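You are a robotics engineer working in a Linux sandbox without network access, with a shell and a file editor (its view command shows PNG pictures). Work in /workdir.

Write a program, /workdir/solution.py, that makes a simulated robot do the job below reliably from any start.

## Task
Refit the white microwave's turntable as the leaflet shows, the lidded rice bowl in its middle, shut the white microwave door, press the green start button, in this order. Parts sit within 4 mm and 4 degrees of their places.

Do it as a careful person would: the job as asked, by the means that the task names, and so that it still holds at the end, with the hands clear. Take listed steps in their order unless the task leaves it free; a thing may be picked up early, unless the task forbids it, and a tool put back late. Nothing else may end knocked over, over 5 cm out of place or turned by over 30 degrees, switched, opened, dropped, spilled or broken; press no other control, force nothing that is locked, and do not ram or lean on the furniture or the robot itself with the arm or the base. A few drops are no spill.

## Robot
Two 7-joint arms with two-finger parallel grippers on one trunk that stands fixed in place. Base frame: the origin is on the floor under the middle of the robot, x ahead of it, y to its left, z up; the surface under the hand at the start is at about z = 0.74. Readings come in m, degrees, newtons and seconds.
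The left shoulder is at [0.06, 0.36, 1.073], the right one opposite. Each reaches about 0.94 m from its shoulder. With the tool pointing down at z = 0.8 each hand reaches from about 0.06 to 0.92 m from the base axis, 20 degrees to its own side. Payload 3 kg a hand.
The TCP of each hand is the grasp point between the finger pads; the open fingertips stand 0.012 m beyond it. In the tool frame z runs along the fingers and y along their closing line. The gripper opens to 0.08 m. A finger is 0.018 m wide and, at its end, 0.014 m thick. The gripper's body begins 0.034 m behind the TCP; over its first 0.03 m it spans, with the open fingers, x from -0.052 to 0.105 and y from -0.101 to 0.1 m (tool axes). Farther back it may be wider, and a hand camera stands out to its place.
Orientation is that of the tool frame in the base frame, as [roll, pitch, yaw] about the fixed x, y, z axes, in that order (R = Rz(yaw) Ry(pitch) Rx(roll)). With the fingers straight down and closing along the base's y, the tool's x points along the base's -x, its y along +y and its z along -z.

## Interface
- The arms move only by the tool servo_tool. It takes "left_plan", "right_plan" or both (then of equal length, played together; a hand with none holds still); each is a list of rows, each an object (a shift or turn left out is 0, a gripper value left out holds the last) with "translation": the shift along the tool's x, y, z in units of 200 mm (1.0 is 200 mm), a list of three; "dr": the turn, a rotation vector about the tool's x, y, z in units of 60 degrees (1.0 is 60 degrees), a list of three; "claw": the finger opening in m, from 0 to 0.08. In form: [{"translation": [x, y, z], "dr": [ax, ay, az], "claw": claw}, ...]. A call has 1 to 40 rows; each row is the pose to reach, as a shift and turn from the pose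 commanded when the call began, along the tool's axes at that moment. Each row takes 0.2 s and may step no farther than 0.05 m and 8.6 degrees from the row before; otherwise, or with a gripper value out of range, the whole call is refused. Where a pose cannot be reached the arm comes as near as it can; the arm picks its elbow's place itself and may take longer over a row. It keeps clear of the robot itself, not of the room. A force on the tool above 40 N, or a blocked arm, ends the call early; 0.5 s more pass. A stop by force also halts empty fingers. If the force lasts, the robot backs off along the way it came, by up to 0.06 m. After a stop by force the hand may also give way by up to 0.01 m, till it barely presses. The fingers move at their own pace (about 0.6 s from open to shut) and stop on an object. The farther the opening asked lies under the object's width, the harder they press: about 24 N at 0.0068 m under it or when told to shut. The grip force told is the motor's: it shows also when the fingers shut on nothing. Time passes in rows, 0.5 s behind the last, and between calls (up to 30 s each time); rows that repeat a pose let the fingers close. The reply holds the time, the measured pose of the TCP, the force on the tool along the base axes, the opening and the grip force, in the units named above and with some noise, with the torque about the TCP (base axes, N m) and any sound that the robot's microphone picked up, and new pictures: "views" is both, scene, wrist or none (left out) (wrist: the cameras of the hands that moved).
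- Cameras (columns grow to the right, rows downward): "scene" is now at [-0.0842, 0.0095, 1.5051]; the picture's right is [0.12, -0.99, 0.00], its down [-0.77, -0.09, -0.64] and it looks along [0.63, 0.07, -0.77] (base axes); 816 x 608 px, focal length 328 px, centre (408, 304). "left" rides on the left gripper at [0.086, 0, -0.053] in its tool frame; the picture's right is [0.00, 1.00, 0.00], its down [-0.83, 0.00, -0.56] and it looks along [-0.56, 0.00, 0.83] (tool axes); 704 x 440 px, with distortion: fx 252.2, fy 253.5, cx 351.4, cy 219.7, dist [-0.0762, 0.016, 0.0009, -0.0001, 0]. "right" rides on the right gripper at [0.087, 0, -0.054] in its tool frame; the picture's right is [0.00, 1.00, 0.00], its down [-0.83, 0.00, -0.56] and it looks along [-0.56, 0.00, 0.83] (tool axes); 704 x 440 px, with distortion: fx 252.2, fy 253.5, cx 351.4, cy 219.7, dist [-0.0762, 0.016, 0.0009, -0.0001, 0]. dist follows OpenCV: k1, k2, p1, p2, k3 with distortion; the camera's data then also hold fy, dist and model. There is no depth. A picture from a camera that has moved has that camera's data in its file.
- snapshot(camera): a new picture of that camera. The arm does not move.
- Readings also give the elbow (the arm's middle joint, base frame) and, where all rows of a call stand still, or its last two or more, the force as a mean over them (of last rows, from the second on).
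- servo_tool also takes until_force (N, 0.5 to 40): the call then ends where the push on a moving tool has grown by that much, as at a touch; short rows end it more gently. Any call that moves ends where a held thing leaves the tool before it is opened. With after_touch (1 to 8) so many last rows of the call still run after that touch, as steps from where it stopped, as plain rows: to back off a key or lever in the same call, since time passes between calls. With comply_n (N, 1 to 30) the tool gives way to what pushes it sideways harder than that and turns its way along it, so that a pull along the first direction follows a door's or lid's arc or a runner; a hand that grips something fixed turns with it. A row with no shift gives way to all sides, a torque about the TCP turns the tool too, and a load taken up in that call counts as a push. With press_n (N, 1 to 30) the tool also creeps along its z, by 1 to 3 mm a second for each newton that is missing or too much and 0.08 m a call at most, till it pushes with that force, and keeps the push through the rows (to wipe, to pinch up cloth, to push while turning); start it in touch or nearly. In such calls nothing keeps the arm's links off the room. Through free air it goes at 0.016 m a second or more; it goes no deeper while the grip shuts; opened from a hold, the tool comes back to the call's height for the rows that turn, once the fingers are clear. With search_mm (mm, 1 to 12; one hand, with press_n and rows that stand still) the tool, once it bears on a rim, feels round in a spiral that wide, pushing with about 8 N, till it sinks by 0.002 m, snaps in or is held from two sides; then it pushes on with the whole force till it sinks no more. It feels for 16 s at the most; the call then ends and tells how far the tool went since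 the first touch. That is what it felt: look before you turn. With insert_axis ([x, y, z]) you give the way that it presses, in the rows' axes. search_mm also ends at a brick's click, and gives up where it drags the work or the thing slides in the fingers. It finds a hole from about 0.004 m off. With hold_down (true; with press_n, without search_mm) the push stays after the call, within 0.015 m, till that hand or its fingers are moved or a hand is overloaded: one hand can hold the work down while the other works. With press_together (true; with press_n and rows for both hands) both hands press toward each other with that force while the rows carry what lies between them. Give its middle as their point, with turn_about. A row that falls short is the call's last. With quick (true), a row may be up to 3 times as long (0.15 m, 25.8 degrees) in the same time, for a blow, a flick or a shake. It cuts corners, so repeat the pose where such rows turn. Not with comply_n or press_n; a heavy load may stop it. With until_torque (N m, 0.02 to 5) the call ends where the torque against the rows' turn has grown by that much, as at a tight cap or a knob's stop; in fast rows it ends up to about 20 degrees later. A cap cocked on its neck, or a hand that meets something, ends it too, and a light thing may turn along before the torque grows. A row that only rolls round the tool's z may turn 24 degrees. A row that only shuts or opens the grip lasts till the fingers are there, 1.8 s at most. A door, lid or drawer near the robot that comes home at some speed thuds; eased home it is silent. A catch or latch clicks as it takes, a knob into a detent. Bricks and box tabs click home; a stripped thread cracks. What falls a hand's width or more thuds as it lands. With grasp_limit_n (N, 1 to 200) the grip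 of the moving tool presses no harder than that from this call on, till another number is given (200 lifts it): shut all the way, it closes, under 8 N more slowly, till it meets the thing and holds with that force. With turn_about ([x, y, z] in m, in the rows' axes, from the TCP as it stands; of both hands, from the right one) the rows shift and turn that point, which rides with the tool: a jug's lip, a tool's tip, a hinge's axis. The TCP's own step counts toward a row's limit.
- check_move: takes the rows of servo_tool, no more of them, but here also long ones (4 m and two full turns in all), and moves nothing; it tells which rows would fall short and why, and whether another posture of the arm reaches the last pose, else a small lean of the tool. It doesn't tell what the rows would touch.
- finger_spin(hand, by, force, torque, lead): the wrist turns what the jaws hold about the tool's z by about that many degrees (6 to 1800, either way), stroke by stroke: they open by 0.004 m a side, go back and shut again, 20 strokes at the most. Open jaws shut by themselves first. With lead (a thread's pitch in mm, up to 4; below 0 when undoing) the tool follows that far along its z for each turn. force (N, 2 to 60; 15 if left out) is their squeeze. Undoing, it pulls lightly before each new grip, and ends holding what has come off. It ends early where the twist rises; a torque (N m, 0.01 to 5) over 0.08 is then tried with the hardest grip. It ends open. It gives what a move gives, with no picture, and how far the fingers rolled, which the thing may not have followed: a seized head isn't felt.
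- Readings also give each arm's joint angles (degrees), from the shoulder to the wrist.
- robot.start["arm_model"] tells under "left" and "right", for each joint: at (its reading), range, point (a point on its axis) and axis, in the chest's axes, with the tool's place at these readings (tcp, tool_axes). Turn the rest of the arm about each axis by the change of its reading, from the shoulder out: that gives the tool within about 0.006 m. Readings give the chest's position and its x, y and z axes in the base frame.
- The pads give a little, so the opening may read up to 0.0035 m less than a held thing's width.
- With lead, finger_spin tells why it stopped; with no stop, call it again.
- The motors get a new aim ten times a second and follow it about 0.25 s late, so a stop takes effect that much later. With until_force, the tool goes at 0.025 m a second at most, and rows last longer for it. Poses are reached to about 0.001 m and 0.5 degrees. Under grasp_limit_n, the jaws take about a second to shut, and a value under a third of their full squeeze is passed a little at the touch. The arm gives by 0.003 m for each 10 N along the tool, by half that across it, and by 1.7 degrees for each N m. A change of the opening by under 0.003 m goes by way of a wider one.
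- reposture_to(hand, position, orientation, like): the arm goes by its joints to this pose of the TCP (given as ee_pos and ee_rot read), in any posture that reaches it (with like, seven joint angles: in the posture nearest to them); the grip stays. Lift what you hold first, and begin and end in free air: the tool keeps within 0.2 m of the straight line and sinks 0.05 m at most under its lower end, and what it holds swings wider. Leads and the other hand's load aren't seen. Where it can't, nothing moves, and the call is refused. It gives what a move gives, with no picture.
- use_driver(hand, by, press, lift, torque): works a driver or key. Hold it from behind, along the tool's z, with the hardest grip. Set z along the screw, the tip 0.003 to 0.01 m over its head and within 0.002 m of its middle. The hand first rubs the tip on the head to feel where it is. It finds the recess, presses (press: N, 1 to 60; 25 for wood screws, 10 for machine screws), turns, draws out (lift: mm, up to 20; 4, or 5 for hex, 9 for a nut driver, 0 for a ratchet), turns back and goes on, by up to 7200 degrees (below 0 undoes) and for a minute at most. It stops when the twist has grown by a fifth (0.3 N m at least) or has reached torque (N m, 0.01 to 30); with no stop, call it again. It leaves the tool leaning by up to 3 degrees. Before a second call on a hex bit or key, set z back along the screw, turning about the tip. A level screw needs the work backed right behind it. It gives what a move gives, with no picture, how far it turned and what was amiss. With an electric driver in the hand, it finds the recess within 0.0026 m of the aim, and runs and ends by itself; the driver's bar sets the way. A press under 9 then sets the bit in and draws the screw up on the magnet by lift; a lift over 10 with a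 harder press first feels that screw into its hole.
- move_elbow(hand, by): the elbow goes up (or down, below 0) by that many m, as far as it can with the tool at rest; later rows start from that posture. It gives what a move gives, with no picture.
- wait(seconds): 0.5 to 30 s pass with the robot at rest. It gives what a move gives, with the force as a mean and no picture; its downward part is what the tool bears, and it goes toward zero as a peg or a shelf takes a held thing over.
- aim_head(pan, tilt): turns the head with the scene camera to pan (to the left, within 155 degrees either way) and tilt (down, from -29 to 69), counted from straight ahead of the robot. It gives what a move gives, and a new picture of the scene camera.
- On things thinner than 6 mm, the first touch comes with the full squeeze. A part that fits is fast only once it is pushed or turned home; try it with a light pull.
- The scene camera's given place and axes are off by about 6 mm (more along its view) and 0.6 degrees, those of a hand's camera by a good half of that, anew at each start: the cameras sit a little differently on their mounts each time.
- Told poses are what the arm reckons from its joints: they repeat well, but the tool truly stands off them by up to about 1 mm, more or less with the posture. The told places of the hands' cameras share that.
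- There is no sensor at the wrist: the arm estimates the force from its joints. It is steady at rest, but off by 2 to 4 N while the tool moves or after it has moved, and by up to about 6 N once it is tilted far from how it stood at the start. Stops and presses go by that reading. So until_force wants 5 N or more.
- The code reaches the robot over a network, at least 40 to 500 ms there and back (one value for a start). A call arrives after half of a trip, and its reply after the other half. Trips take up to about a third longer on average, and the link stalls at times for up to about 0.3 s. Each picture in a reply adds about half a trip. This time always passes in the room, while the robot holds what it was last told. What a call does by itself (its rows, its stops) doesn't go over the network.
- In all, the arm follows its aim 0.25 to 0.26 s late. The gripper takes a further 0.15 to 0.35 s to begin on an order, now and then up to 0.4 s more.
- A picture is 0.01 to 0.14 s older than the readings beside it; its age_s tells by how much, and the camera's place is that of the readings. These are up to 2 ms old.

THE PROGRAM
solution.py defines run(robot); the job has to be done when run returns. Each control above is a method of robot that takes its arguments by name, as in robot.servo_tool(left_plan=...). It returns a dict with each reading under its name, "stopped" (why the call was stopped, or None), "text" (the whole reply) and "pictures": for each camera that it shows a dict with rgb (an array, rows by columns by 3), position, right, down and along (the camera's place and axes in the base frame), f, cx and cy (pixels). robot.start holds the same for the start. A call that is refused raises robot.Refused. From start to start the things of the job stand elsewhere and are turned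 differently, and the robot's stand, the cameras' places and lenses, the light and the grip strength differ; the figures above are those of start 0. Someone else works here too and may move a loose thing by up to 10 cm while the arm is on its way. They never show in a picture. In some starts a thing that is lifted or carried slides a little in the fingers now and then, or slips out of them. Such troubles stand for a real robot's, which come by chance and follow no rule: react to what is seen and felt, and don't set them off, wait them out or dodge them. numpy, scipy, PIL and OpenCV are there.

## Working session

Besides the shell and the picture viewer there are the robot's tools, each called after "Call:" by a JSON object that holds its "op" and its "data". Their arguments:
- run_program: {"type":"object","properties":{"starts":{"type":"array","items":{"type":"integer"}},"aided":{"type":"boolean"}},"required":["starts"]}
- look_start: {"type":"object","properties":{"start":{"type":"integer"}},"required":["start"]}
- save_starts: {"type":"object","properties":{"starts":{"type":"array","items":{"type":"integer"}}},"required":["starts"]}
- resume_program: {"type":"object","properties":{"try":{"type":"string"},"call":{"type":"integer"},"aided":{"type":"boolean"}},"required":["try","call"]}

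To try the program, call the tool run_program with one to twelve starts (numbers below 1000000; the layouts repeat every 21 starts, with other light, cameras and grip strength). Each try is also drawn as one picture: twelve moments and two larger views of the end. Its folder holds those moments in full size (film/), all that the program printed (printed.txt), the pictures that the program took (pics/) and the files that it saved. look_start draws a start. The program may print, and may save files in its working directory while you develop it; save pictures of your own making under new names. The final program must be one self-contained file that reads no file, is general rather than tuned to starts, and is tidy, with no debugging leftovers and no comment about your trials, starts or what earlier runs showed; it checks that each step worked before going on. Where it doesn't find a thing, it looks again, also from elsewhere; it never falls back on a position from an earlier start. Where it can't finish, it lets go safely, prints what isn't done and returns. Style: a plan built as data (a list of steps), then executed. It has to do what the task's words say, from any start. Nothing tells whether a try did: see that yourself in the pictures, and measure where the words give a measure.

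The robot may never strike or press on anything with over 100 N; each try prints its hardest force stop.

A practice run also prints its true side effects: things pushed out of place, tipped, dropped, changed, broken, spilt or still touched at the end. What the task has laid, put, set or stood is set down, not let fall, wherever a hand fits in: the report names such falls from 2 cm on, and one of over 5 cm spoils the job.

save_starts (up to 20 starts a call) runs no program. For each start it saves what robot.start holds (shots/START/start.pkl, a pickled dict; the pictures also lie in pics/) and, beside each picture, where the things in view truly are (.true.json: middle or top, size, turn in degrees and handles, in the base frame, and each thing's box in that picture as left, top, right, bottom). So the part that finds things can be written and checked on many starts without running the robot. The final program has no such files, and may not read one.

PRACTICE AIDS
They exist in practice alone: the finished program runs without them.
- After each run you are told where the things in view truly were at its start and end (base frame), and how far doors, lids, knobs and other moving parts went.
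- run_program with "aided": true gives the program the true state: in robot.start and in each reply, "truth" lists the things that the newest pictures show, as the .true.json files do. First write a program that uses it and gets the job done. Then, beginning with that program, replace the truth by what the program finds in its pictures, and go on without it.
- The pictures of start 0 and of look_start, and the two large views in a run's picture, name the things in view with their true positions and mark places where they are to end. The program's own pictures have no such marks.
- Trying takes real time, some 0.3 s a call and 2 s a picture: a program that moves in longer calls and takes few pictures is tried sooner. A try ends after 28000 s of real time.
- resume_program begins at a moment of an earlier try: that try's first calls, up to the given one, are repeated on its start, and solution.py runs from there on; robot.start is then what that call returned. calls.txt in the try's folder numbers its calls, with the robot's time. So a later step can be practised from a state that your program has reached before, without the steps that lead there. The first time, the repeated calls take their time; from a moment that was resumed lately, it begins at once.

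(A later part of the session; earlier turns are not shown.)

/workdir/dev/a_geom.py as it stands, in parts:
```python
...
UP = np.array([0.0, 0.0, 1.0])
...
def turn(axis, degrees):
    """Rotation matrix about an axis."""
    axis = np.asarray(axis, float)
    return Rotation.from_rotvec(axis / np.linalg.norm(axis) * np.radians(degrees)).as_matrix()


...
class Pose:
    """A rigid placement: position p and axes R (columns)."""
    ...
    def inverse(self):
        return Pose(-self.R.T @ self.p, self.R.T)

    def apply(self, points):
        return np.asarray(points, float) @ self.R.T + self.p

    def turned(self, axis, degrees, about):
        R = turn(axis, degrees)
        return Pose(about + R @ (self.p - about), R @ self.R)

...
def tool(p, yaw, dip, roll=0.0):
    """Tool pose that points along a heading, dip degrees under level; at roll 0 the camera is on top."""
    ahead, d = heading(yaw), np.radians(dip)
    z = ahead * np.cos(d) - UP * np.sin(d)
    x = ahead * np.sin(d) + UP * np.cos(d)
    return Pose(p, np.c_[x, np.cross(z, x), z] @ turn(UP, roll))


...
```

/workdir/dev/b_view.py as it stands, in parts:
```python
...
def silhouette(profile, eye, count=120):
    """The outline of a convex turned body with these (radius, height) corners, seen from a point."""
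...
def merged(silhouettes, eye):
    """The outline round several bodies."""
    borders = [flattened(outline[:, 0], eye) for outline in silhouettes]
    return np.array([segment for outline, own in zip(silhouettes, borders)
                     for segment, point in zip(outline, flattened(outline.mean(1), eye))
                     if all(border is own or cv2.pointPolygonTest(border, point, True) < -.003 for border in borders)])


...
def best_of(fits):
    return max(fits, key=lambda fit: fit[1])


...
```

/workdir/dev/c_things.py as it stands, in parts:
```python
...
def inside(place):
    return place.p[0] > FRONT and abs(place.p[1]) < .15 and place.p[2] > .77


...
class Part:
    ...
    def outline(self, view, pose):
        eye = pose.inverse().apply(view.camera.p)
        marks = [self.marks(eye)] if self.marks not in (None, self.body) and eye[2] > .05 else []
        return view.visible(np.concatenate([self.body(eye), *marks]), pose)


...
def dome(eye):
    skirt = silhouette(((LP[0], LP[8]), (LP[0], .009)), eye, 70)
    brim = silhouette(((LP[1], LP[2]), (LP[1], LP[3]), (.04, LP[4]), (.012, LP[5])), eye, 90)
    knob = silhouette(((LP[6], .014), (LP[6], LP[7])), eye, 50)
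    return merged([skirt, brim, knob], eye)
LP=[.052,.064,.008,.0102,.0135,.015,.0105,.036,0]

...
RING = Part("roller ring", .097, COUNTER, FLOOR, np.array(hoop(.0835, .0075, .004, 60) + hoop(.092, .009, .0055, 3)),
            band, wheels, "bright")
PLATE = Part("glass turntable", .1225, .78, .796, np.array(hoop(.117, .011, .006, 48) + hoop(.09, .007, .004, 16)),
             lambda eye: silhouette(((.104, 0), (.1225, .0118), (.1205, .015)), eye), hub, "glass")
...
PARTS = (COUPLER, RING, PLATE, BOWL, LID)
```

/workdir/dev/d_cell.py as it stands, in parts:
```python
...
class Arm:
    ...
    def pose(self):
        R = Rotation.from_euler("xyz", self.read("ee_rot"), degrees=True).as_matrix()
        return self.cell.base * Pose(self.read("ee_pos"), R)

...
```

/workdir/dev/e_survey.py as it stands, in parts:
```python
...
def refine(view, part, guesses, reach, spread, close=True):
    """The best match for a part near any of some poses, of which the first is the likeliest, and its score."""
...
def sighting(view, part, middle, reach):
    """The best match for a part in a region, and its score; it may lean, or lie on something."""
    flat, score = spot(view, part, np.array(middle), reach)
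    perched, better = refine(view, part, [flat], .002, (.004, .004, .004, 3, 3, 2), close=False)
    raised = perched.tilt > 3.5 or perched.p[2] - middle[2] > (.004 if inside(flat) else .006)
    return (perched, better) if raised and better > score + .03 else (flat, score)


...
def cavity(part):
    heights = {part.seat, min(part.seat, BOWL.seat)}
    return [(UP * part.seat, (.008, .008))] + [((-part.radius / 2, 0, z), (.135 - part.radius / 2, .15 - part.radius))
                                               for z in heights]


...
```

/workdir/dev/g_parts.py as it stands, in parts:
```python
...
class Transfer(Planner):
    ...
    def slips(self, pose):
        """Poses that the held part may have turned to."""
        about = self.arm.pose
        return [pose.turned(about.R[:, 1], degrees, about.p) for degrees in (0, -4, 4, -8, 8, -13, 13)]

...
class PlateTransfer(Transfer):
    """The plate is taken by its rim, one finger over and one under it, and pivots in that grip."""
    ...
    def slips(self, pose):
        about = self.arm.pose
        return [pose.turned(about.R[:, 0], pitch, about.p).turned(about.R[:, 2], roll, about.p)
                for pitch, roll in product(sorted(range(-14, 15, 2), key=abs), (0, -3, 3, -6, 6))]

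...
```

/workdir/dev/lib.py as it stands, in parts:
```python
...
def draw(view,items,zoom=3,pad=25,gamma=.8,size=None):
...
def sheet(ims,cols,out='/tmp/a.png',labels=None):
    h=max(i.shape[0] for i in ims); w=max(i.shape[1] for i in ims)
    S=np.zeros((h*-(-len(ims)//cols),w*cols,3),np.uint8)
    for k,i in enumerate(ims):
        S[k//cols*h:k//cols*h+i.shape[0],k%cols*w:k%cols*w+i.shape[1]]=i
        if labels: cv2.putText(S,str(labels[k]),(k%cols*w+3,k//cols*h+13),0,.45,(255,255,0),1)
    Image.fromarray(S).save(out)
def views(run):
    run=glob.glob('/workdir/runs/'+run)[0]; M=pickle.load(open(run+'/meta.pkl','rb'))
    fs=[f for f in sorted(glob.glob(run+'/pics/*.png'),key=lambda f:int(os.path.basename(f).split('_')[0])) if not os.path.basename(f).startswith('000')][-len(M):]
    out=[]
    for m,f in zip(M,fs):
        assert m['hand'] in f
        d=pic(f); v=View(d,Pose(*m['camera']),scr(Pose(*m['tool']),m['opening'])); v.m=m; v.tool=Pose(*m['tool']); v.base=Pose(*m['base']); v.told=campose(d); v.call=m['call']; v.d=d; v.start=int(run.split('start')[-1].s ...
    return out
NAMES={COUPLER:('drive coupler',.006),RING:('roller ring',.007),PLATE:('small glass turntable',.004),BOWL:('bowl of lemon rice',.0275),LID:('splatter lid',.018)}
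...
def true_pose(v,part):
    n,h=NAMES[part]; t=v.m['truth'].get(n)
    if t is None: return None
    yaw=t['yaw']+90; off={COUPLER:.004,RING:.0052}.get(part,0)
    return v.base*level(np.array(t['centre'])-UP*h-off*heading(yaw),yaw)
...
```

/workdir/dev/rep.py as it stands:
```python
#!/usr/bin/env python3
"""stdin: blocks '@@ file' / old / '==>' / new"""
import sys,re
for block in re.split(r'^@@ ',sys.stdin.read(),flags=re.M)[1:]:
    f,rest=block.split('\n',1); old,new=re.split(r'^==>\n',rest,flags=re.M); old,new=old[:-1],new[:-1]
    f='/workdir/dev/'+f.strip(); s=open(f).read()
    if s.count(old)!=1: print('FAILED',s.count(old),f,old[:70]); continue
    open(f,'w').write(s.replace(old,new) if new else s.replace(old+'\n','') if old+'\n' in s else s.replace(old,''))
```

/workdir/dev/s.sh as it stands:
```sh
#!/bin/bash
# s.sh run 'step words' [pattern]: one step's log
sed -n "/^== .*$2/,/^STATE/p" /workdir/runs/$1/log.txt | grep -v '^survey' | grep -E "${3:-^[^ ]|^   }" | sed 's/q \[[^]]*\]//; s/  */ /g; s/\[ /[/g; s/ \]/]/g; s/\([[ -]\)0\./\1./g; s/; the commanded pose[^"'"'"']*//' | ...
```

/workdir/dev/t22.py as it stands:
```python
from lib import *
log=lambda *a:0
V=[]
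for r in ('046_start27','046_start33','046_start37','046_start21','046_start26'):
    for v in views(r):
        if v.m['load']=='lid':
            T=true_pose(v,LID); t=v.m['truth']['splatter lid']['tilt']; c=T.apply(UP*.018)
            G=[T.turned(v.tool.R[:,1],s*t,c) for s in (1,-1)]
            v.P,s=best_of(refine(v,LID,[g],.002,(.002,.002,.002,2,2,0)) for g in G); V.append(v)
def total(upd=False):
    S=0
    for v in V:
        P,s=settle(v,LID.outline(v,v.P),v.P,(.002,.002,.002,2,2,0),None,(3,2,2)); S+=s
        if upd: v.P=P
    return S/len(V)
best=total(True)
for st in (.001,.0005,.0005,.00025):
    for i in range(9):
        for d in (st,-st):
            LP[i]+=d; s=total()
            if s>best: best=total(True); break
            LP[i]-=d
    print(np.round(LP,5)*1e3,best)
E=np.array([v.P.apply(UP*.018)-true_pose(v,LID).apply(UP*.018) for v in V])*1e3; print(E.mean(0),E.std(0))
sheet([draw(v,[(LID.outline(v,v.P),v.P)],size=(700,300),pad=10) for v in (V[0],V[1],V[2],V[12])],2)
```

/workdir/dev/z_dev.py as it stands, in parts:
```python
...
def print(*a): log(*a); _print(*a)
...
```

View /tmp/a.png

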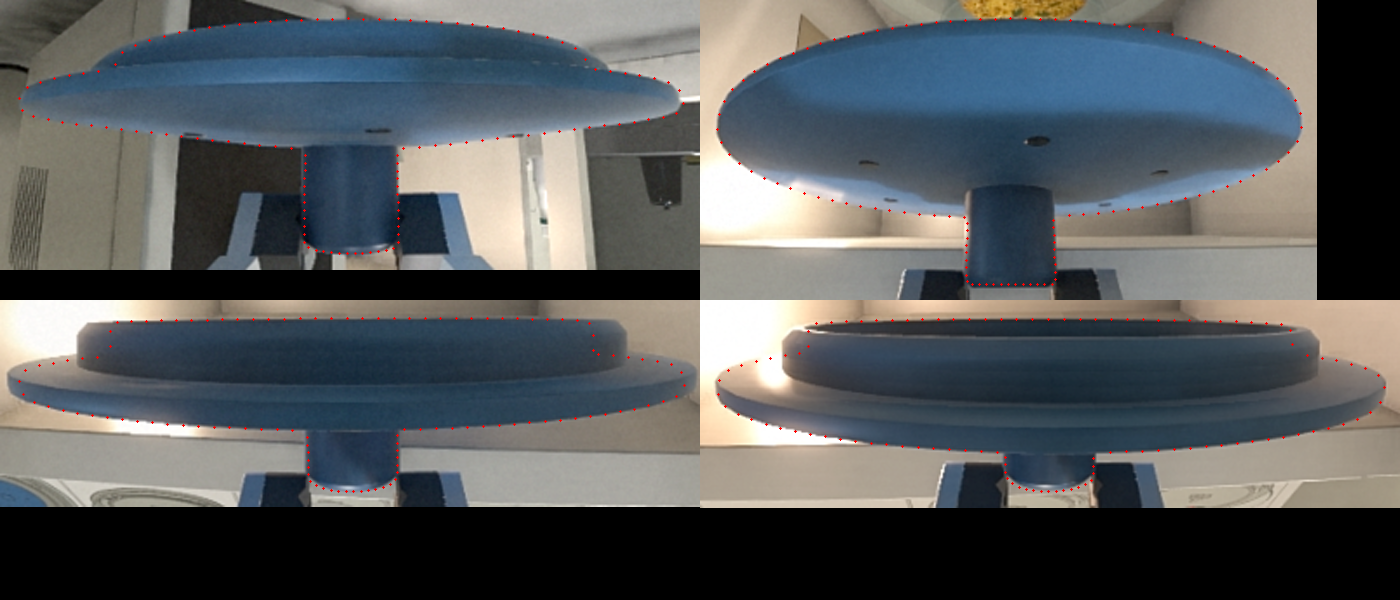

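```bash
cd /workdir/dev; sed -i 's/silhouette(((LP\[0\], LP\[8\]), (LP\[0\], .009)), eye, 70)/silhouette(((LP[0]-.0013, LP[8]), (LP[0], LP[8]+.002), (LP[0], .009)), eye, 70)/; s/^LP=\[.052/LP=[.055/' c_things.py; python3 t22.py; python3 rep.py <<'EOF'
@@ g_parts.py
        """Poses that the held part may have turned to."""
        about = self.arm.pose
        return [pose.turned(about.R[:, 1], degrees, about.p) for degrees in (0, -4, 4, -8, 8, -13, 13)]
==>
        """Poses that the held part may have turned and sunk to."""
        about = self.arm.pose
        return [pose.turned(about.R[:, 1], degrees, about.p) + UP * -sunk
                for sunk, degrees in product((0, .0035, .007, .01), (0, -4, 4, -8, 8, -13, 13))]
EOF
cat > t23.py <<'EOF'
from lib import *
import time
log=lambda *a:0
K={k.part.name:k for k in (CouplerTransfer,RingTransfer,BowlTransfer,LidTransfer)}
name=sys.argv[1]; R=[]
for r in sorted(sum((glob.glob('/workdir/runs/'+g) for g in sys.argv[2:]),[])):
    for v in views(os.path.basename(r)):
        if v.m['load'] and name in v.m['load']:
            k=K[v.m['load']]; p=k.part; T=true_pose(v,p)
            if not T: continue
            class S:
                class arm: pose=v.tool
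            E=v.tool*Pose(*v.m['hold']); G=k.slips(S,E); h=UP*NAMES[p][1]; o=[]
            if np.linalg.norm(T.p-E.p)>.02: continue
            for g in (G[:7],G):
                P,s=refine(v,p,g,.01,(.002,.002,.002,2,2,3)); o.append([*(P.apply(h)-T.apply(h))*1e3,P.tilt-v.m['truth'][NAMES[p][0]]['tilt'],s])
            o=np.array(o); R.append(o)
            if np.abs(o[0,:3]-o[1,:3]).max()>1.5 or abs(o[1,2])>3: print(r[-7:],v.call,o[0].round(1),o[1].round(1),o[:,4].round(2))
R=np.array(R); print(len(R),R.mean(0).round(2),R.std(0).round(2),sep='\n')
EOF
for n in lid ring coupler bowl; do (python3 t23.py $n '046_*' '043_*' > /tmp/o_$n.txt 2>&1 &) ; done; sleep 240; tail -n 22 /tmp/o_*.txt
```

```text
[54.  64.   7.  10.2 12.5 16.  10.5 36.   0. ] 0.8031768
[54.  64.   7.  10.2 13.  15.5 10.5 36.   0. ] 0.80718434
[54.  64.   7.  10.2 13.  15.5 10.5 36.   0. ] 0.80718434
[54.   64.    7.    9.95 12.75 15.5  10.75 35.75  0.  ] 0.811524
[0.2136 0.1004 0.5742] [0.8859 0.3289 0.8163]
==> /tmp/o_bowl.txt <==
48
[[ 0.98  0.25 -0.43  0.42  0.7 ]
 [ 1.01  0.26 -0.47  0.42  0.7 ]]
[[0.96 0.63 0.61 0.57 0.05]
 [0.95 0.64 0.59 0.59 0.05]]

==> /tmp/o_coupler.txt <==
_start7 26 [ 2.8 -0.9  3.2  0.3  0.5] [ 2.8 -0.9  3.2  0.3  0.5] [0.49 0.49]
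_start7 29 [ 1.8 -1.7  2.2  4.4  0.4] [5.2 0.2 1.2 5.3 0.4] [0.42 0.37]
_start9 73 [1.2 0.3 4.4 0.6 0.4] [1.5 0.4 4.2 2.9 0.5] [0.45 0.47]
start21 30 [ 0.4  0.4  1.2 -0.1  0.6] [-0.2  0.1 -1.6 12.6  0.6] [0.58 0.57]
start21 58 [-0.3  0.6  3.2  1.5  0.6] [-0.3  0.6  3.2  1.5  0.6] [0.65 0.65]
start23 72 [-1.3  0.4  3.5  1.3  0.5] [-1.3  0.4  3.5  1.3  0.5] [0.5 0.5]
start26 34 [0.  0.2 3.6 1.4 0.5] [0.  0.2 3.6 1.4 0.5] [0.51 0.51]
start27 31 [-5.  -9.1 -1.2  9.   0.7] [ -2.1  13.4 -12.1  14.7   0.8] [0.65 0.83]
start31 23 [-0.4 -1.6 -0.4  1.5  0.4] [-7.9  1.1 -5.5 13.2  0.7] [0.4  0.66]
start31 53 [ 1.4 -0.1  5.2  2.9  0.6] [ 1.3 -0.   4.8  2.7  0.6] [0.56 0.57]
start32 58 [-1.3  1.6  1.9  8.9  0.6] [-0.7  1.4  3.1  4.5  0.6] [0.62 0.58]
start36 60 [ 0.2 -0.4  1.9  5.3  0.6] [-0.4 -0.6  0.3  6.   0.6] [0.62 0.65]
start37 37 [ 0.5  1.7  4.  -1.7  0.6] [ 0.3  1.   2.3 -1.4  0.7] [0.62 0.66]
start37 73 [ 1.8 -0.3  3.1  2.5  0.5] [ 1.8 -0.3  3.1  2.5  0.5] [0.49 0.49]
start39 68 [ 1.1 -0.4  3.2  0.7  0.7] [ 1.1 -0.4  3.2  0.7  0.7] [0.7 0.7]
start39 76 [0.4 0.1 3.4 0.6 0.7] [0.4 0.1 3.4 0.6 0.7] [0.65 0.65]
start41 52 [ 2.6 -2.1  6.4  2.6  0.7] [ 2.1 -0.8  7.5  5.   0.6] [0.72 0.6 ]
74
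[[0.15 0.31 1.26 1.86 0.59]
 [0.34 0.59 0.72 2.32 0.6 ]]
[[1.62 1.66 1.96 3.33 0.1 ]
 [2.05 1.93 2.9  3.99 0.1 ]]

==> /tmp/o_lid.txt <==
start26 157 [ 0.7 -0.5  0.4  1.8  0.6] [1.4 1.  0.3 1.1 0.7] [0.64 0.65]
start27 216 [-4.3  0.9  8.7  6.   0.5] [0.7 0.6 1.  0.2 0.8] [0.54 0.8 ]
start27 221 [-2.8  0.2 10.   8.9  0.6] [ 2.2 -0.3  3.1  0.2  0.8] [0.65 0.79]
start33 262 [-0.   0.4  2.9  1.6  0.5] [ 0.3  0.1  0.4 -1.8  0.7] [0.54 0.72]
start37 289 [-1.2  0.5  3.4  0.4  0.4] [0.5 0.3 0.  1.4 0.7] [0.4  0.68]
start37 296 [-2.1 -0.1  5.4  3.   0.5] [ 0.3  0.2 -0.3  1.3  0.8] [0.46 0.76]
start37 301 [-2.5  0.7  4.8  5.5  0.6] [0.6 0.4 0.4 0.4 0.8] [0.65 0.8 ]
67
[[0.57 0.32 0.92 0.95 0.74]
 [0.83 0.31 0.46 0.59 0.76]]
[[1.36 0.73 1.87 1.57 0.12]
 [0.99 0.71 0.77 0.86 0.1 ]]

==> /tmp/o_ring.txt <==
start23 139 [-0.1 -0.4 -0.2  0.4  0.5] [ 2.9  0.6 -4.9  2.9  0.5] [0.51 0.49]
start23 172 [ 4.   1.2 -7.2  4.7  0.5] [ 4.   1.2 -7.2  4.7  0.5] [0.54 0.54]
start41 115 [-0.8 -0.5  6.   3.2  0.5] [-1.  -0.8  4.2  2.1  0.5] [0.49 0.53]
start41 118 [-0.4  0.5  8.6 10.2  0.5] [-0.9 -1.2  1.5  0.1  0.6] [0.51 0.6 ]
start41 184 [-1.7 -0.1 -3.4  4.1  0.5] [-1.7 -0.2 -3.3  4.4  0.5] [0.52 0.5 ]
start41 188 [-0.8  0.7 -3.   4.1  0.5] [-0.8  0.7 -3.   4.1  0.5] [0.51 0.51]
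64
[[0.08 0.32 0.9  0.67 0.6 ]
 [0.12 0.3  0.64 0.56 0.6 ]]
[[1.87 1.06 1.9  1.69 0.08]
 [1.91 1.09 1.7  1.21 0.08]]
```

```bash
cd /workdir/dev; python3 rep.py <<'EOF'
@@ c_things.py
    skirt = silhouette(((LP[0]-.0013, LP[8]), (LP[0], LP[8]+.002), (LP[0], .009)), eye, 70)
    brim = silhouette(((LP[1], LP[2]), (LP[1], LP[3]), (.04, LP[4]), (.012, LP[5])), eye, 90)
    knob = silhouette(((LP[6], .014), (LP[6], LP[7])), eye, 50)
    return merged([skirt, brim, knob], eye)
LP=[.055,.064,.008,.0102,.0135,.015,.0105,.036,0]
==>
    skirt = silhouette(((.053, 0), (.0543, .002), (.0543, .009)), eye, 70)
    brim = silhouette(((.064, .007), (.064, .01), (.04, .013), (.012, .0155)), eye, 90)
    knob = silhouette(((.0107, .014), (.0107, .036)), eye, 50)
    return merged([skirt, brim, knob], eye)
EOF
cat > t24.py <<'EOF'
from lib import *
log=lambda *a:0
ims=[];L=[]
by={p.name:p for p in PARTS}
for a in sys.argv[1:]:
    r,c=a.split(':')
    for v in views(r):
        if v.call==int(c):
            p=by[v.m['load']]; E=v.tool*Pose(*v.m['hold']); T=true_pose(v,p)
            ims.append(draw(v,[(p.outline(v,E),E),(p.outline(v,T),T)],size=(400,300),pad=30)); L.append(a)
sheet(ims,3,labels=L)
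EOF
python3 t24.py 046_start27:31 046_start31:23 046_start37:37 046_start41:52 046_start23:172 046_start41:115; for r in 36 41 32; do echo "--- $r"; grep -B3 -A2 "^put the drive.*blocked" ../runs/046_start$r/log.txt | sed 's/  */ /g;s/\([[ -]\)0\./\1./g' | cut -c1-170; done
```

```text
--- 36
 #63 r serv t148 [ .003 -.0007 .7995] h-12 d39 F [-1.7 .1 2.7] o0.0338 g27 q [80, 75, -52, 86, 2, 16, -104] {'stopped': 'stopped in row 8 (right hand): it sank and bears 
 #64 r serv t150 [ .003 -.0007 .7995] h-12 d40 F [-.8 1. .9] o0.0397 g0 q [80, 75, -52, 85, 2, 16, -104] 
 #65 r serv t151 [-.0132 .0028 .8158] h-12 d45 F [-2. .1 1.3] o0.0397 g0 q [79, 67, -48, 89, 2, 18, -108] {'stopped': 'stopped in row 6 (right hand): the arm was blocked;
put the drive coupler on the shaft: the right arm did not get through: stopped in row 6 (right hand): the arm was blocked; the commanded pose is now the measured one
 #66 r serv t153 [-.1292 -.0005 .8619] h0 d20 F [-.8 -.2 1.1] o0.0397 g0 q [115, 85, -70, 118, 2, -3, -88] 
 #67 r serv t155 [-.1292 -.0004 .862 ] h0 d20 F [-1.1 -.1 1.2] o0.0797 g0 q [115, 85, -70, 118, 2, -3, -88] 
--- 41
 #54 r serv t160 [-.343 -.0608 .7603] h-83 d64 F [ 1.3 -.8 .4] o0.0087 g17 q [15, 48, 47, 116, -55, 67, -180] {'stopped': "stopped in row 11 (right hand): the force on th
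 #55 r serv t162 [-.343 -.0618 .7606] h-83 d64 F [ 1.7 -.2 -.5] o0.0147 g0 q [15, 48, 47, 116, -55, 67, -180] 
 #56 r serv t164 [-.3451 -.0444 .7989] h-83 d56 F [ 2.1 -1.5 -3. ] o0.0147 g0 q [20, 47, 47, 109, -50, 80, -182] {'stopped': 'stopped in row 8 (right hand): the arm was b
put the drive coupler on the shaft: the right arm did not get through: stopped in row 8 (right hand): the arm was blocked; the commanded pose is now the measured one
 #57 r serv t168 [-.33 -.1701 1.0002] h0 d50 F [ 1.3 -.7 -1.9] o0.0147 g0 q [1, -38, 56, 165, -11, 15, -112] 
 #58 r serv t170 [-.3299 -.1702 1. ] h0 d50 F [ 1.1 -.3 -1.6] o0.0798 g0 q [1, -38, 56, 165, -11, 15, -112] 
--- 32
 #61 r serv t162 [ .0024 -.0007 .7991] h-10 d39 F [ 2.2 -.8 2.2] o0.0337 g26 q [60, 70, -46, 87, -20, 2, -99] {'stopped': 'stopped in row 8 (right hand): it sank and bear
 #62 r serv t164 [ .0024 -.0007 .7991] h-10 d39 F [ 3. -.5 1.9] o0.0396 g0 q [60, 70, -46, 87, -20, 2, -99] 
 #63 r serv t165 [-.0027 -.0002 .801 ] h-10 d46 F [1.7 .1 2.2] o0.0396 g0 q [52, 62, -35, 87, -21, 6, -107] {'stopped': 'stopped in row 3 (right hand): the arm was blocke
put the drive coupler on the shaft: the right arm did not get through: stopped in row 3 (right hand): the arm was blocked (hand on something outside); the commanded pose 
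 #64 r serv t168 [-.2016 -.0408 .8007] h-10 d46 F [2. .5 1.8] o0.0396 g0 q [88, 56, -57, 132, -22, -14, -91] 
 #65 r repo t170 [-.2175 -.1099 .7861] h-35 d52 F [2.1 .3 1.5] o0.0396 g0 q [76, 43, -49, 131, -45, 8, -69] off 2 
```

View /tmp/a.png

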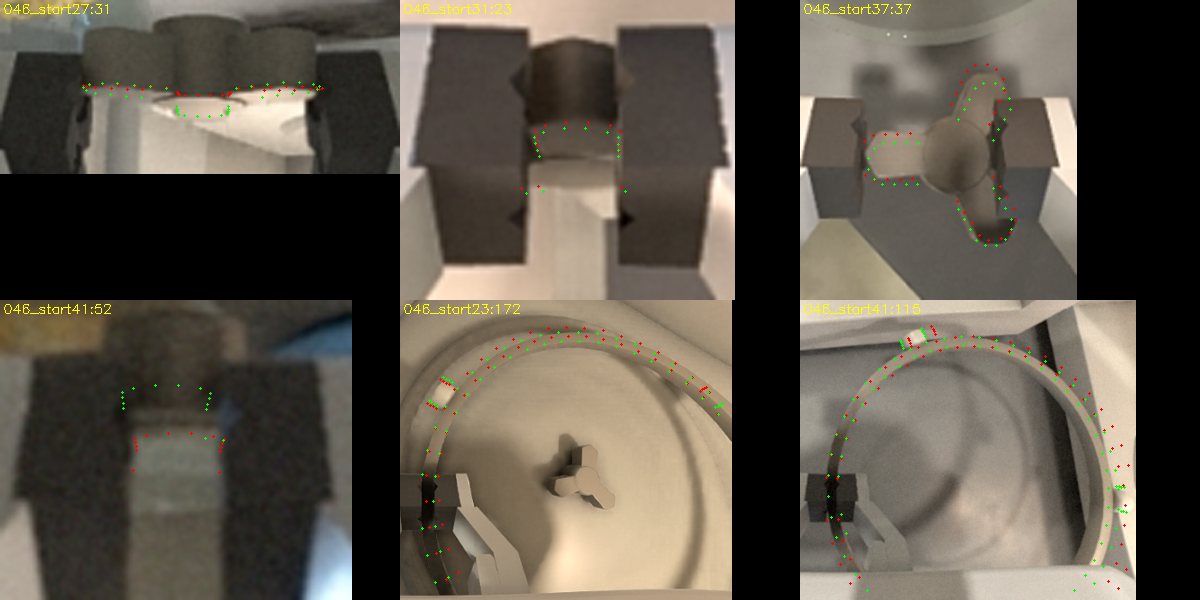

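```bash
cd /workdir/dev; f() { grep -B${3:-4} -A${4:-2} "$2" ../runs/$1/log.txt | grep -v '^survey' | sed 's/F \[[^]]*\]//; s/  */ /g;s/\([[ -]\)0\./\1./g' | cut -c1-170; }; for r in 23 37 32; do echo "--- $r"; f 046_start$r "arm found no free way"; done; echo --- 41; f 046_start41 "could not take up" 9 2
```

```text
--- 23
 #142 r serv t323 [-.0542 .0614 .8159] h39 d42 o0.0054 g38 q [35, 67, 1, 70, -26, -6, -158] 
 #143 r serv t325 [-.0549 .0624 .8003] h39 d42 o0.0054 g38 q [35, 70, 0, 68, -26, -6, -157] 
 #144 r serv t326 [-.055 .0625 .8003] h39 d42 o0.0205 g0 q [35, 70, 0, 68, -26, -6, -157] 
 #145 r serv t328 [-.0742 .0462 .822 ] h39 d42 o0.0205 g0 q [38, 62, -4, 80, -26, -11, -154] 
lay the roller ring in its track: the right arm found no free way
 #146 r serv t331 [-.1945 .0065 .8224] h39 d42 o0.0205 g0 q [57, 49, -20, 112, -13, -28, -154] 
 #147 r repo t333 [-.2459 .0072 .825 ] h13 d59 o0.0205 g0 q [45, 37, -2, 109, -65, 16, -98] off 1 
--- 37
inspect roller ring [.0012 .0002 .782 ] -26 .63 ERR [ 1.3 .9 -.1] -0 true [-. -.001 .782] yaw -26 tilt 0
trip right h34 d42 w .006 drag [. .] to [. . .782] -10 cost 8.4 1s
 #163 r serv t328 [-.1699 -.0399 .8621] h-0 d20 o0.0800 g0 q [88, 49, -54, 116, -123, 23, -1] 
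 #164 r serv t336 [-.1698 -.0397 .8621] h-0 d20 o0.0800 g0 q [88, 49, -54, 116, -123, 23, -1] 
lay the roller ring in its track: the right arm found no free way
 #165 r serv t337 [-.1312 -.0007 .8614] h-0 d20 o0.0800 g0 q [83, 54, -52, 105, -114, 19, -8] 
inspect roller ring [ .0014 -. .782 ] -26 .62 ERR [ 1.5 .6 -.1] -0 true [-. -.001 .782] yaw -26 tilt 0
--- 32
 #130 r serv t306 [-.0574 .0627 .8167] h39 d42 o0.0057 g26 q [72, 67, -50, 89, 127, 30, 89] 
 #131 r serv t308 [-.0574 .0637 .8006] h39 d42 o0.0057 g26 q [71, 69, -49, 88, 129, 29, 88] 
 #132 r serv t309 [-.0573 .0637 .8006] h39 d42 o0.0198 g0 q [71, 69, -49, 88, 129, 29, 88] 
 #133 r serv t311 [-.0759 .0472 .8225] h39 d42 o0.0198 g0 q [74, 64, -51, 95, 129, 31, 84] 
lay the roller ring in its track: the right arm found no free way
 #134 r serv t314 [-.1952 .0067 .8225] h39 d42 o0.0198 g0 q [90, 52, -55, 121, 143, 34, 68] 
 #135 r repo t317 [-.2182 -.061 .8073] h-54 d74 o0.0198 g0 q [85, 47, -53, 122, 39, 33, 46] off 2 
--- 41
 #336 REFUSED reposture_to was refused: it found no way there; nothing moved
 #337 REFUSED reposture_to was refused: it found no way there; nothing moved
 #338 REFUSED reposture_to was refused: it found no way there; nothing moved
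 #339 REFUSED reposture_to was refused: it found no way there; nothing moved
 #340 r repo t707 [-.2733 -.2876 .8694] h-16 d47 o0.0207 g29 q [123, 40, -89, 152, -115, -4, -184] off 6 
 #341 r serv t708 [-.2721 -.2882 .8705] h-16 d47 o0.0207 g29 q [123, 41, -89, 152, -115, -5, -184] 
 #342 r serv t711 [-.2095 -.2874 .7771] h-16 d47 o0.0207 g29 q [83, 38, -51, 137, -128, 11, -172] 
 #343 r serv t713 [-.2095 -.2875 .7771] h-16 d47 o0.0347 g0 q [83, 38, -51, 137, -128, 11, -172] 
 #344 r serv t716 [-.2371 -.2797 .8371] h-15 d47 o0.0347 g0 q [105, 34, -72, 145, -118, 4, -183] 
put the lid on the bowl: the right arm could not take up its posture
 #345 r serv t717 [-.2369 -.2797 .8371] h-15 d47 o0.0347 g0 q [105, 34, -72, 145, -118, 4, -183] 
 #346 r repo t719 [-.2808 -.1828 .8891] h-2 d47 o0.0347 g0 q [98, 2, -54, 151, -99, 28, -126] off 3 
```

```bash
cd /workdir/dev; for r in 23 37 41; do echo "--- $r"; W=135 ./s.sh 046_start$r "roller ring" '^trip|^inspect|^lay|^moved' ; done; echo; W=135 ./s.sh 046_start23 "glass turn"; W=135 ./s.sh 046_start33 "glass turn"
```

```text
--- 23
trip right h75 d42 w .006 drag [. -.04] to [. . .782] -20 cost 13.0 3s
trip right h75 d42 w .006 drag [. -.04] to [. . .782] -20 cost 13.0 4s
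inspect roller ring [.0007 .0002 .782] -21 .6 ERR [-1.2 .3 -.] 0 true [.002 -. .782] yaw -21 tilt 0
inspect roller ring [.0006 .0002 .782] -21 .59 ERR [-1.3 .3 -.] 0 true [.002 -. .782] yaw -21 tilt 0
trip right h39 d42 w .006 drag [. .] to [. . .782] -10 cost 8.4 2s
lay the roller ring in its track: the right arm found no free way
inspect roller ring [-.0031 -.0012 .782] -23 .62 ERR [-1.1 .7 -.] -0 true [-.002 -.002 .782] yaw -23 tilt 0
trip left h37 d42 w .006 drag [. .] to [. . .782] -10 cost 9.4 2s
inspect roller ring [.0005 .0003 .782] -10 .62 ERR [-1.1 .4 -.] 0 true [.002 -. .782] yaw -10 tilt 0
--- 37
trip left h74 d42 w .006 drag [. -.04] to [. . .782] -10 cost 9.3 3s
lay the roller ring in its track: the left arm did not get through: stopped in row 12 (left hand): the held thing left the tool
inspect roller ring [-.0996 -.0143 .782] 2 .56 ERR [4.5 .6 .9] 22 true [-.104 -.015 .781] yaw -21 tilt 4
trip right h52 d42 w .006 drag [. .] to [. . .782] -10 cost 4.5 2s
inspect roller ring [.0034 .0016 .782] -26 .6 ERR [3.4 2.3 -.1] -0 true [-. -.001 .782] yaw -26 tilt 0
inspect roller ring [.0012 .0002 .782] -26 .63 ERR [1.3 .9 -.1] -0 true [-. -.001 .782] yaw -26 tilt 0
trip right h34 d42 w .006 drag [. .] to [. . .782] -10 cost 8.4 1s
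lay the roller ring in its track: the right arm found no free way
inspect roller ring [.0014 -. .782] -26 .62 ERR [1.5 .6 -.1] -0 true [-. -.001 .782] yaw -26 tilt 0
trip left h34 d42 w .006 drag [. .] to [. . .782] -10 cost 9.4 2s
inspect roller ring [.0005 .0006 .782] -10 .64 ERR [1. 1.7 -.1] -0 true [-.001 -.001 .782] yaw -10 tilt 0
--- 41
trip right h85 d50 w .006 drag [-.04 -.04] to [-.34 -.04 .74] 0 cost 9.7 14s
trip right h-47 d42 w .006 drag [. .] to [. . .782] 10 cost 4.5 2s
lay the roller ring in its track: the right arm did not get through: stopped in row 14 (right hand): the held thing left the tool
inspect roller ring [-.0895 .0196 .782] 35 .46 ERR [8.6 .7 .9] 1 true [-.098 .019 .781] yaw -86 tilt 7
trip right h-15 d42 w .006 drag [. .] to [. . .782] 10 cost 4.5 2s
inspect roller ring [.0093 -.0036 .782] -2 .56 ERR [3.1 2.5 -1.1] 1 true [.006 -.006 .783] yaw -123 tilt 1
inspect roller ring [.0091 -.0036 .782] -2 .53 ERR [2.9 2.6 -1.1] 1 true [.006 -.006 .783] yaw -123 tilt 1
trip NONE [.009 -.004 .782] -2 tilt 0
lay the roller ring in its track: there is no free way to fetch the roller ring
inspect roller ring [.0002 -.0006 .7827] -2 .55 ERR [-6. 5. -.5] 1 true [.006 -.006 .783] yaw -123 tilt 1
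trip right h51 d39 w .006 drag [. .] to [. . .782] -10 cost 7.4 2s
inspect roller ring [.0031 .0022 .782] -9 .57 ERR [2.4 1.8 -.1] 1 true [.001 . .782] yaw -130 tilt 0
inspect roller ring [.0031 .0018 .782] -8 .57 ERR [2.5 1.4 -.1] 1 true [.001 . .782] yaw -130 tilt 0
trip right h42 d42 w .006 drag [. .] to [. . .782] -10 cost 5.8 2s
inspect roller ring [.0032 .0028 .782] -9 .57 ERR [1.6 1.4 -.1] 0 true [.002 .001 .782] yaw -130 tilt 0
inspect roller ring [.0034 .0032 .782] -9 .59 ERR [1.7 1.8 -.1] 0 true [.002 .001 .782] yaw -130 tilt 0
trip right h41 d42 w .006 drag [. .] to [. . .782] -10 cost 5.8 1s
inspect roller ring [.002 .001 .782] -10 .55 ERR [.2 -.4 -.1] 0 true [.002 .001 .782] yaw -131 tilt 0

== set the glass turntable on the coupler
trip right h-14 d-5 w .008 drag [. .] to [. . .796] 24 cost 2.7 0s
confirm [.0011 -.0019 .] .52 ERR [-.9 .7 -.] 4 true [-.105 -.436 .78] yaw 6 tilt 0
load [.0059 .0145 .0102] tilt .4 .33 ERR [9.6 15.1 .7] 1 true [-.093 -.439 .911] yaw 6 tilt 1
load [-.0006 -.0011 -.0053] tilt 13.7 .3 ERR [9.3 15.8 -2.8] 3 true [-.015 -.001 .838] yaw 23 tilt 15  ring [1.6 -.] coupler 21 F [1.5 
load [-.0037 -.0035 -.004] tilt 9.3 .43 ERR [9.5 10.8 -1.6] 3 true [-.023 -.014 .807] yaw 24 tilt 9  ring [4.6 -1.2] coupler 21 F [-2.2
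load [-.0105 -.0094 .0046] tilt 7.6 .72 ERR [-.5 2.1 .6] 2 true [-.007 -.012 .809] yaw 24 tilt 7  ring [4.6 -1.3] coupler 21 F [1.3 .1 
load [-.0021 -. -.0011] tilt 2.9 .72 ERR [-1. 1. .4] 1 true [-.009 -.011 .802] yaw 24 tilt 3  ring [3.6 -1.3] coupler 21 F [-.7 -2.7 7.
inspect roller ring [.0006 -.0003 .782] -9 .44 ERR [-. .8 -.] 0 true [.001 -.001 .782] yaw -9 tilt 0
inspect glass turntable [-.0085 -.0046 .8004] 23 .48 ERR [-.2 1.1 .3] -1 true [-.008 -.006 .8] yaw 24 tilt 5
inspect roller ring [.0002 -.0004 .782] -9 .46 ERR [-.4 .8 -.] 0 true [.001 -.001 .782] yaw -9 tilt 0
inspect glass turntable [-.0087 -.0047 .8002] 23 .47 ERR [-.3 1. .2] -1 true [-.008 -.006 .8] yaw 24 tilt 5
trip right h3 d-3 w .008 drag [. .] to [. . .796] 20 cost .1 0s
confirm [.0018 -.0007 .] .35 ERR [1.4 .2 .2] -3 true [-.008 -.006 .8] yaw 24 tilt 5
set the glass turntable on the coupler: the hand met something on its way to the glass turntable
inspect roller ring [.0009 .0004 .782] -9 .42 ERR [-.8 .6 -1.] -0 true [.002 -. .783] yaw -9 tilt 1
inspect glass turntable [-.0005 -.0058 .8002] 24 .47 ERR [-.2 .9 .2] 1 true [-. -.007 .8] yaw 23 tilt 6
trip right h-0 d-4 w .008 drag [. .] to [. . .796] 24 cost 1.1 0s
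confirm [.002 -.0037 .] .36 ERR [1.8 -2.8 .2] 5 true [-. -.007 .8] yaw 23 tilt 6
load [-.0004 .0021 -.0012] tilt 7.1 .41 ERR [-4.9 -2.2 5.] 5 true [.01 -.002 .803] yaw 23 tilt 5  ring [.6 2.8] coupler 26 F [.9 -.5 -1
load [.0003 .0034 -.0005] tilt 6.9 .46 ERR [-4.6 1.3 4.5] 5 true [.01 -.002 .803] yaw 23 tilt 5  ring [.6 2.8] coupler 26 F [.9 -.5 -1.
load [.0006 -.0002 -.0002] tilt 6.9 .47 ERR [-3.1 .9 4.3] 5 true [.005 -.001 .803] yaw 23 tilt 5  ring [-4.4 1.7] coupler 26 F [1. -.3 
load [.0024 .0001 -.0039] tilt .5 .69 ERR [-1.2 .9 .7] 6 true [.005 -.001 .796] yaw 23 tilt 0  ring [-5.4 .7] coupler 26 F [.2 -.3 3.5]
inspect roller ring [-.0056 .0019 .782] -7 .45 ERR [-.2 1.2 -.] -0 true [-.005 .001 .782] yaw -7 tilt 0
inspect glass turntable [-.0026 -.0013 .796] 22 .46 ERR [-1.3 .6 -.] -1 true [-.001 -.002 .796] yaw 23 tilt 0
STATE 3 call 251 t 529.4 
== set the glass turntable on the coupler
trip right h-19 d-5 w .008 drag [. .] to [. . .796] 20 cost 3.1 1s
confirm [.0013 -.001 .] .52 ERR [1.7 1.2 .1] 0 true [-.138 -.471 .78] yaw -3 tilt 0
load [.0079 .0083 .0156] tilt 3.2 .41 ERR [9.2 10.1 7.5] -0 true [-.122 -.478 .911] yaw -3 tilt 1
load [-.0037 .0055 -.007] tilt 14.8 .3 ERR [10.4 13.4 -2.1] -3 true [-.015 .002 .835] yaw 21 tilt 16  ring [-1.7 -1.1] coupler 19 F [-1
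load [-.0129 -.0117 .0002] tilt 8.5 .71 ERR [.2 1.1 .8] -3 true [-.023 -.012 .807] yaw 22 tilt 8  ring [2.3 -3.3] coupler 19 F [-1.3 .9
load [.0006 -.0002 .0055] tilt 6.7 .72 ERR [.1 1. 1.7] -3 true [.002 -.002 .807] yaw 22 tilt 7  ring [1.3 -2.4] coupler 19 F [. 2.3 -.5
load [-.0019 .0008 .0003] tilt 2.5 .71 ERR [-.1 1.8 1.3] 1 true [. -.002 .8] yaw 23 tilt 3  ring [-2.8 -1.5] coupler 19 F [1.4 1.5 3.7]
inspect roller ring [-.007 .0018 .782] -7 .47 ERR [.7 2.1 .1] 0 true [-.008 -. .782] yaw -8 tilt 0
inspect glass turntable [-.0021 -.0011 .796] 23 .61 ERR [1.5 2. .1] 1 true [-.004 -.003 .796] yaw 22 tilt 0
STATE 3 call 192 t 417.8 
```

```bash
cd /workdir/dev; cat > t25.py <<'EOF'
from lib import *
log=lambda *a:0
ims=[];L=[]; p=PLATE
for r in sorted(sum((glob.glob('/workdir/runs/'+g) for g in sys.argv[1:]),[])):
    n=0; o=[]
    for v in views(os.path.basename(r)):
        if v.m['load']==p.name and n<2:
            n+=1; E=v.tool*Pose(*v.m['hold']); T=true_pose(v,p)
            N=v.tool*tool((-.1035,0,.004),0,-5,90).inverse()
            o.append('%s t%d'%((turn(UP,-v.tool.heading)@(T.p-N.p)*1e3).round(),v.m['truth'][NAMES[p][0]]['tilt']))
            if r[-2:] in ('23','33'):
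                ims.append(draw(v,[(p.outline(v,T),T),(p.outline(v,N),N)],size=(700,440),pad=200)); L.append(r[-2:]+' %d'%v.call)
    print(r[-11:],*o)
sheet(ims,2,labels=L)
EOF
python3 t25.py '046_*' '043_*'
```

```text
/043_start1 [-1.  1. -8.] t9 [ -2.   1. -10.] t11
043_start10 [-0.  0.  5.] t2 [ -4.   2. -16.] t15
043_start11 [2. 2. 8.] t0 [ -2.   1. -11.] t11
043_start13 [ -3.  -2. -11.] t11 [ -3.  -2. -12.] t13
043_start19 [-1. -0.  8.] t1 [ -5.   0. -15.] t14
/043_start7 [-0.  1.  5.] t2 [ -7.   1. -14.] t15
/043_start8 [-2. -2. -7.] t9 [ -3.  -1. -10.] t11
/043_start9 [ 0. -0.  8.] t1 [ -4.   0. -15.] t15
046_start21 [1. 1. 7.] t1 [ -7.   1. -12.] t13
046_start23 [-3. -1. 10.] t1 [ -8.  -1. -13.] t15
046_start24 [-1. -3.  2.] t4 [ -6.  -3. -18.] t17
046_start26 [ 0. -1.  9.] t0 [ -3.  -0. -11.] t11
046_start27 [1. 0. 9.] t0 [ -4.   0. -14.] t13
046_start31 [-2. -1.  8.] t1 [ -6.   0. -16.] t15
046_start32 [-0.  1.  5.] t2 [ -4.   1. -14.] t13
046_start33 [-1. -2.  8.] t1 [ -9.   3. -16.] t16
046_start36 [1. 1. 7.] t1 [ -3.   1. -11.] t12
046_start37 [-0. -1.  5.] t3 [ -5.  -2. -17.] t16
046_start39 [1. 1. 8.] t0 [ -3.   1. -13.] t12
046_start41 [-0. -1.  7.] t1 [ -8.  -2. -11.] t13
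```

View /tmp/a.png

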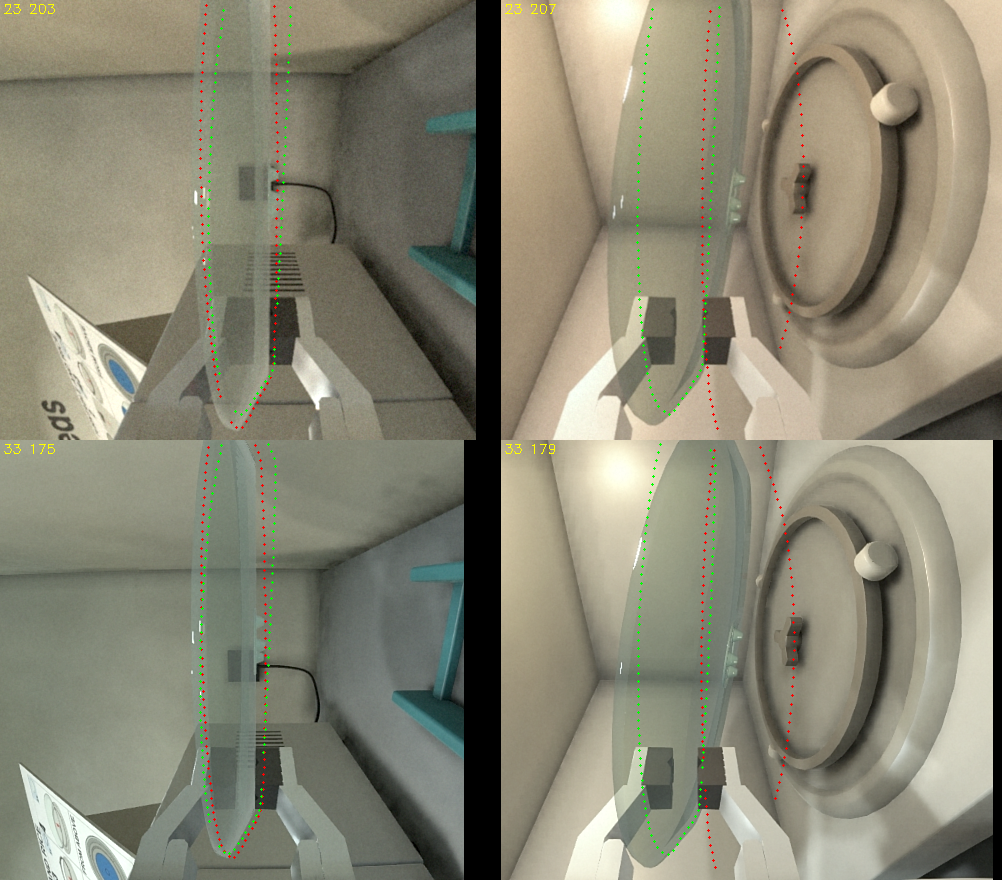

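```bash
cd /workdir/dev; cat > t26.py <<'EOF'
from lib import *
log=lambda *a:0
p=PLATE
for r in sorted(sum((glob.glob('/workdir/runs/'+g) for g in sys.argv[1:]),[])):
    V=[v for v in views(os.path.basename(r)) if v.m['load']==p.name]
    v=V[1]; T=true_pose(v,p); o=[]
    class S:
        class arm: pose=v.tool
    N=v.tool*tool((-.1035,0,.004),0,v.tool.dip-13,90).inverse()
    for reach,sp in ((.003,(.002,.002,.002,2,2,3)),(.003,(.002,.0004,.002,2,2,3))):
        P,s=refine(v,p,PlateTransfer.slips(S,N),reach,sp)
        o.append('%s t%.0f %.2f'%(((P.apply(UP*.004)-T.apply(UP*.004))*1e3).round(),P.tilt-v.m['truth'][NAMES[p][0]]['tilt'],s))
    T2=true_pose(V[2],p)
    print(r[-7:],*o,'rel1',((T.p-v.tool.p)*1e3).round(),v.m['truth'][NAMES[p][0]]['tilt'],'rel2',((T2.p-V[2].tool.p)*1e3).round(),'o %.1f %.1f'%(v.m['opening']*1e3,V[2].m['opening']*1e3))
EOF
python3 t26.py '046_*' | sed 's/  */ /g'; cat > t27.py <<'EOF'
from lib import *
log=lambda *a:0
ims=[];L=[]; p=RING
for r,k in (('046_start37',1),('046_start41',1),('046_start41',4),('046_start23',0)):
    V=[v for v in views(r) if v.m['by'][1]=='inspect' and true_pose(v,p) and inside(true_pose(v,p))]
    v=V[k]; P,s=best_of(sighting(v,p,*g) for g in cavity(p))
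    ims.append(draw(v,[(p.outline(v,P),P)],size=(760,440),pad=22)); L.append(r[-2:]+' %d'%v.call)
sheet(ims,2,labels=L)
EOF
python3 t27.py
```

```text
start21 [-1. 0. 1.] t0 0.69 [-2. -3. 1.] t0 0.66 rel1 [ 96. 5. -24.] 13 rel2 [ 95. 7. -18.] o 9.9 10.1
start23 [ 1. -4. -0.] t-1 0.38 [ 1. -3. -0.] t-1 0.37 rel1 [ 95. 5. -26.] 15 rel2 [ 95. 7. -19.] o 10.1 10.1
start24 [ 3. 3. -3.] t2 0.55 [-1. -2. -3.] t2 0.61 rel1 [ 97. -2. -31.] 17 rel2 [ 99. 0. -17.] o 13.5 9.5
start26 [ 4. 6. -2.] t3 0.45 [-1. -1. 1.] t0 0.60 rel1 [100. 0. -24.] 11 rel2 [ 99. -2. -19.] o 11.4 9.3
start27 [-0. 0. 1.] t-0 0.62 [-0. 0. 1.] t-0 0.59 rel1 [ 99. 8. -26.] 13 rel2 [100. 9. -17.] o 12.2 9.4
start31 [1. 0. 2.] t-0 0.72 [1. 0. 2.] t-0 0.71 rel1 [ 97. -0. -29.] 15 rel2 [ 99. 0. -17.] o 12.1 9.7
start32 [-0. 1. 2.] t-0 0.62 [-1. 1. 2.] t-0 0.62 rel1 [ 99. 6. -27.] 13 rel2 [ 99. 9. -18.] o 11.9 9.2
start33 [3. 3. 1.] t-1 0.48 [ 4. -2. -1.] t-0 0.40 rel1 [ 94. 2. -29.] 16 rel2 [ 95. 3. -17.] o 9.9 9.9
start36 [-1. 0. 0.] t0 0.60 [-0. 0. 0.] t0 0.60 rel1 [100. 2. -25.] 12 rel2 [101. 2. -17.] o 12.1 9.0
start37 [-0. 1. 1.] t-1 0.65 [-0. 1. 1.] t-1 0.65 rel1 [ 98. 4. -30.] 16 rel2 [ 99. 7. -17.] o 12.8 9.4
start39 [0. 0. 1.] t0 0.66 [-0. -0. 1.] t0 0.65 rel1 [100. 5. -26.] 12 rel2 [101. 5. -17.] o 12.6 9.0
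start41 [3. 3. 1.] t0 0.59 [ 6. 0. -1.] t0 0.34 rel1 [ 95. -3. -24.] 13 rel2 [ 96. -3. -17.] o 9.2 10.3
```

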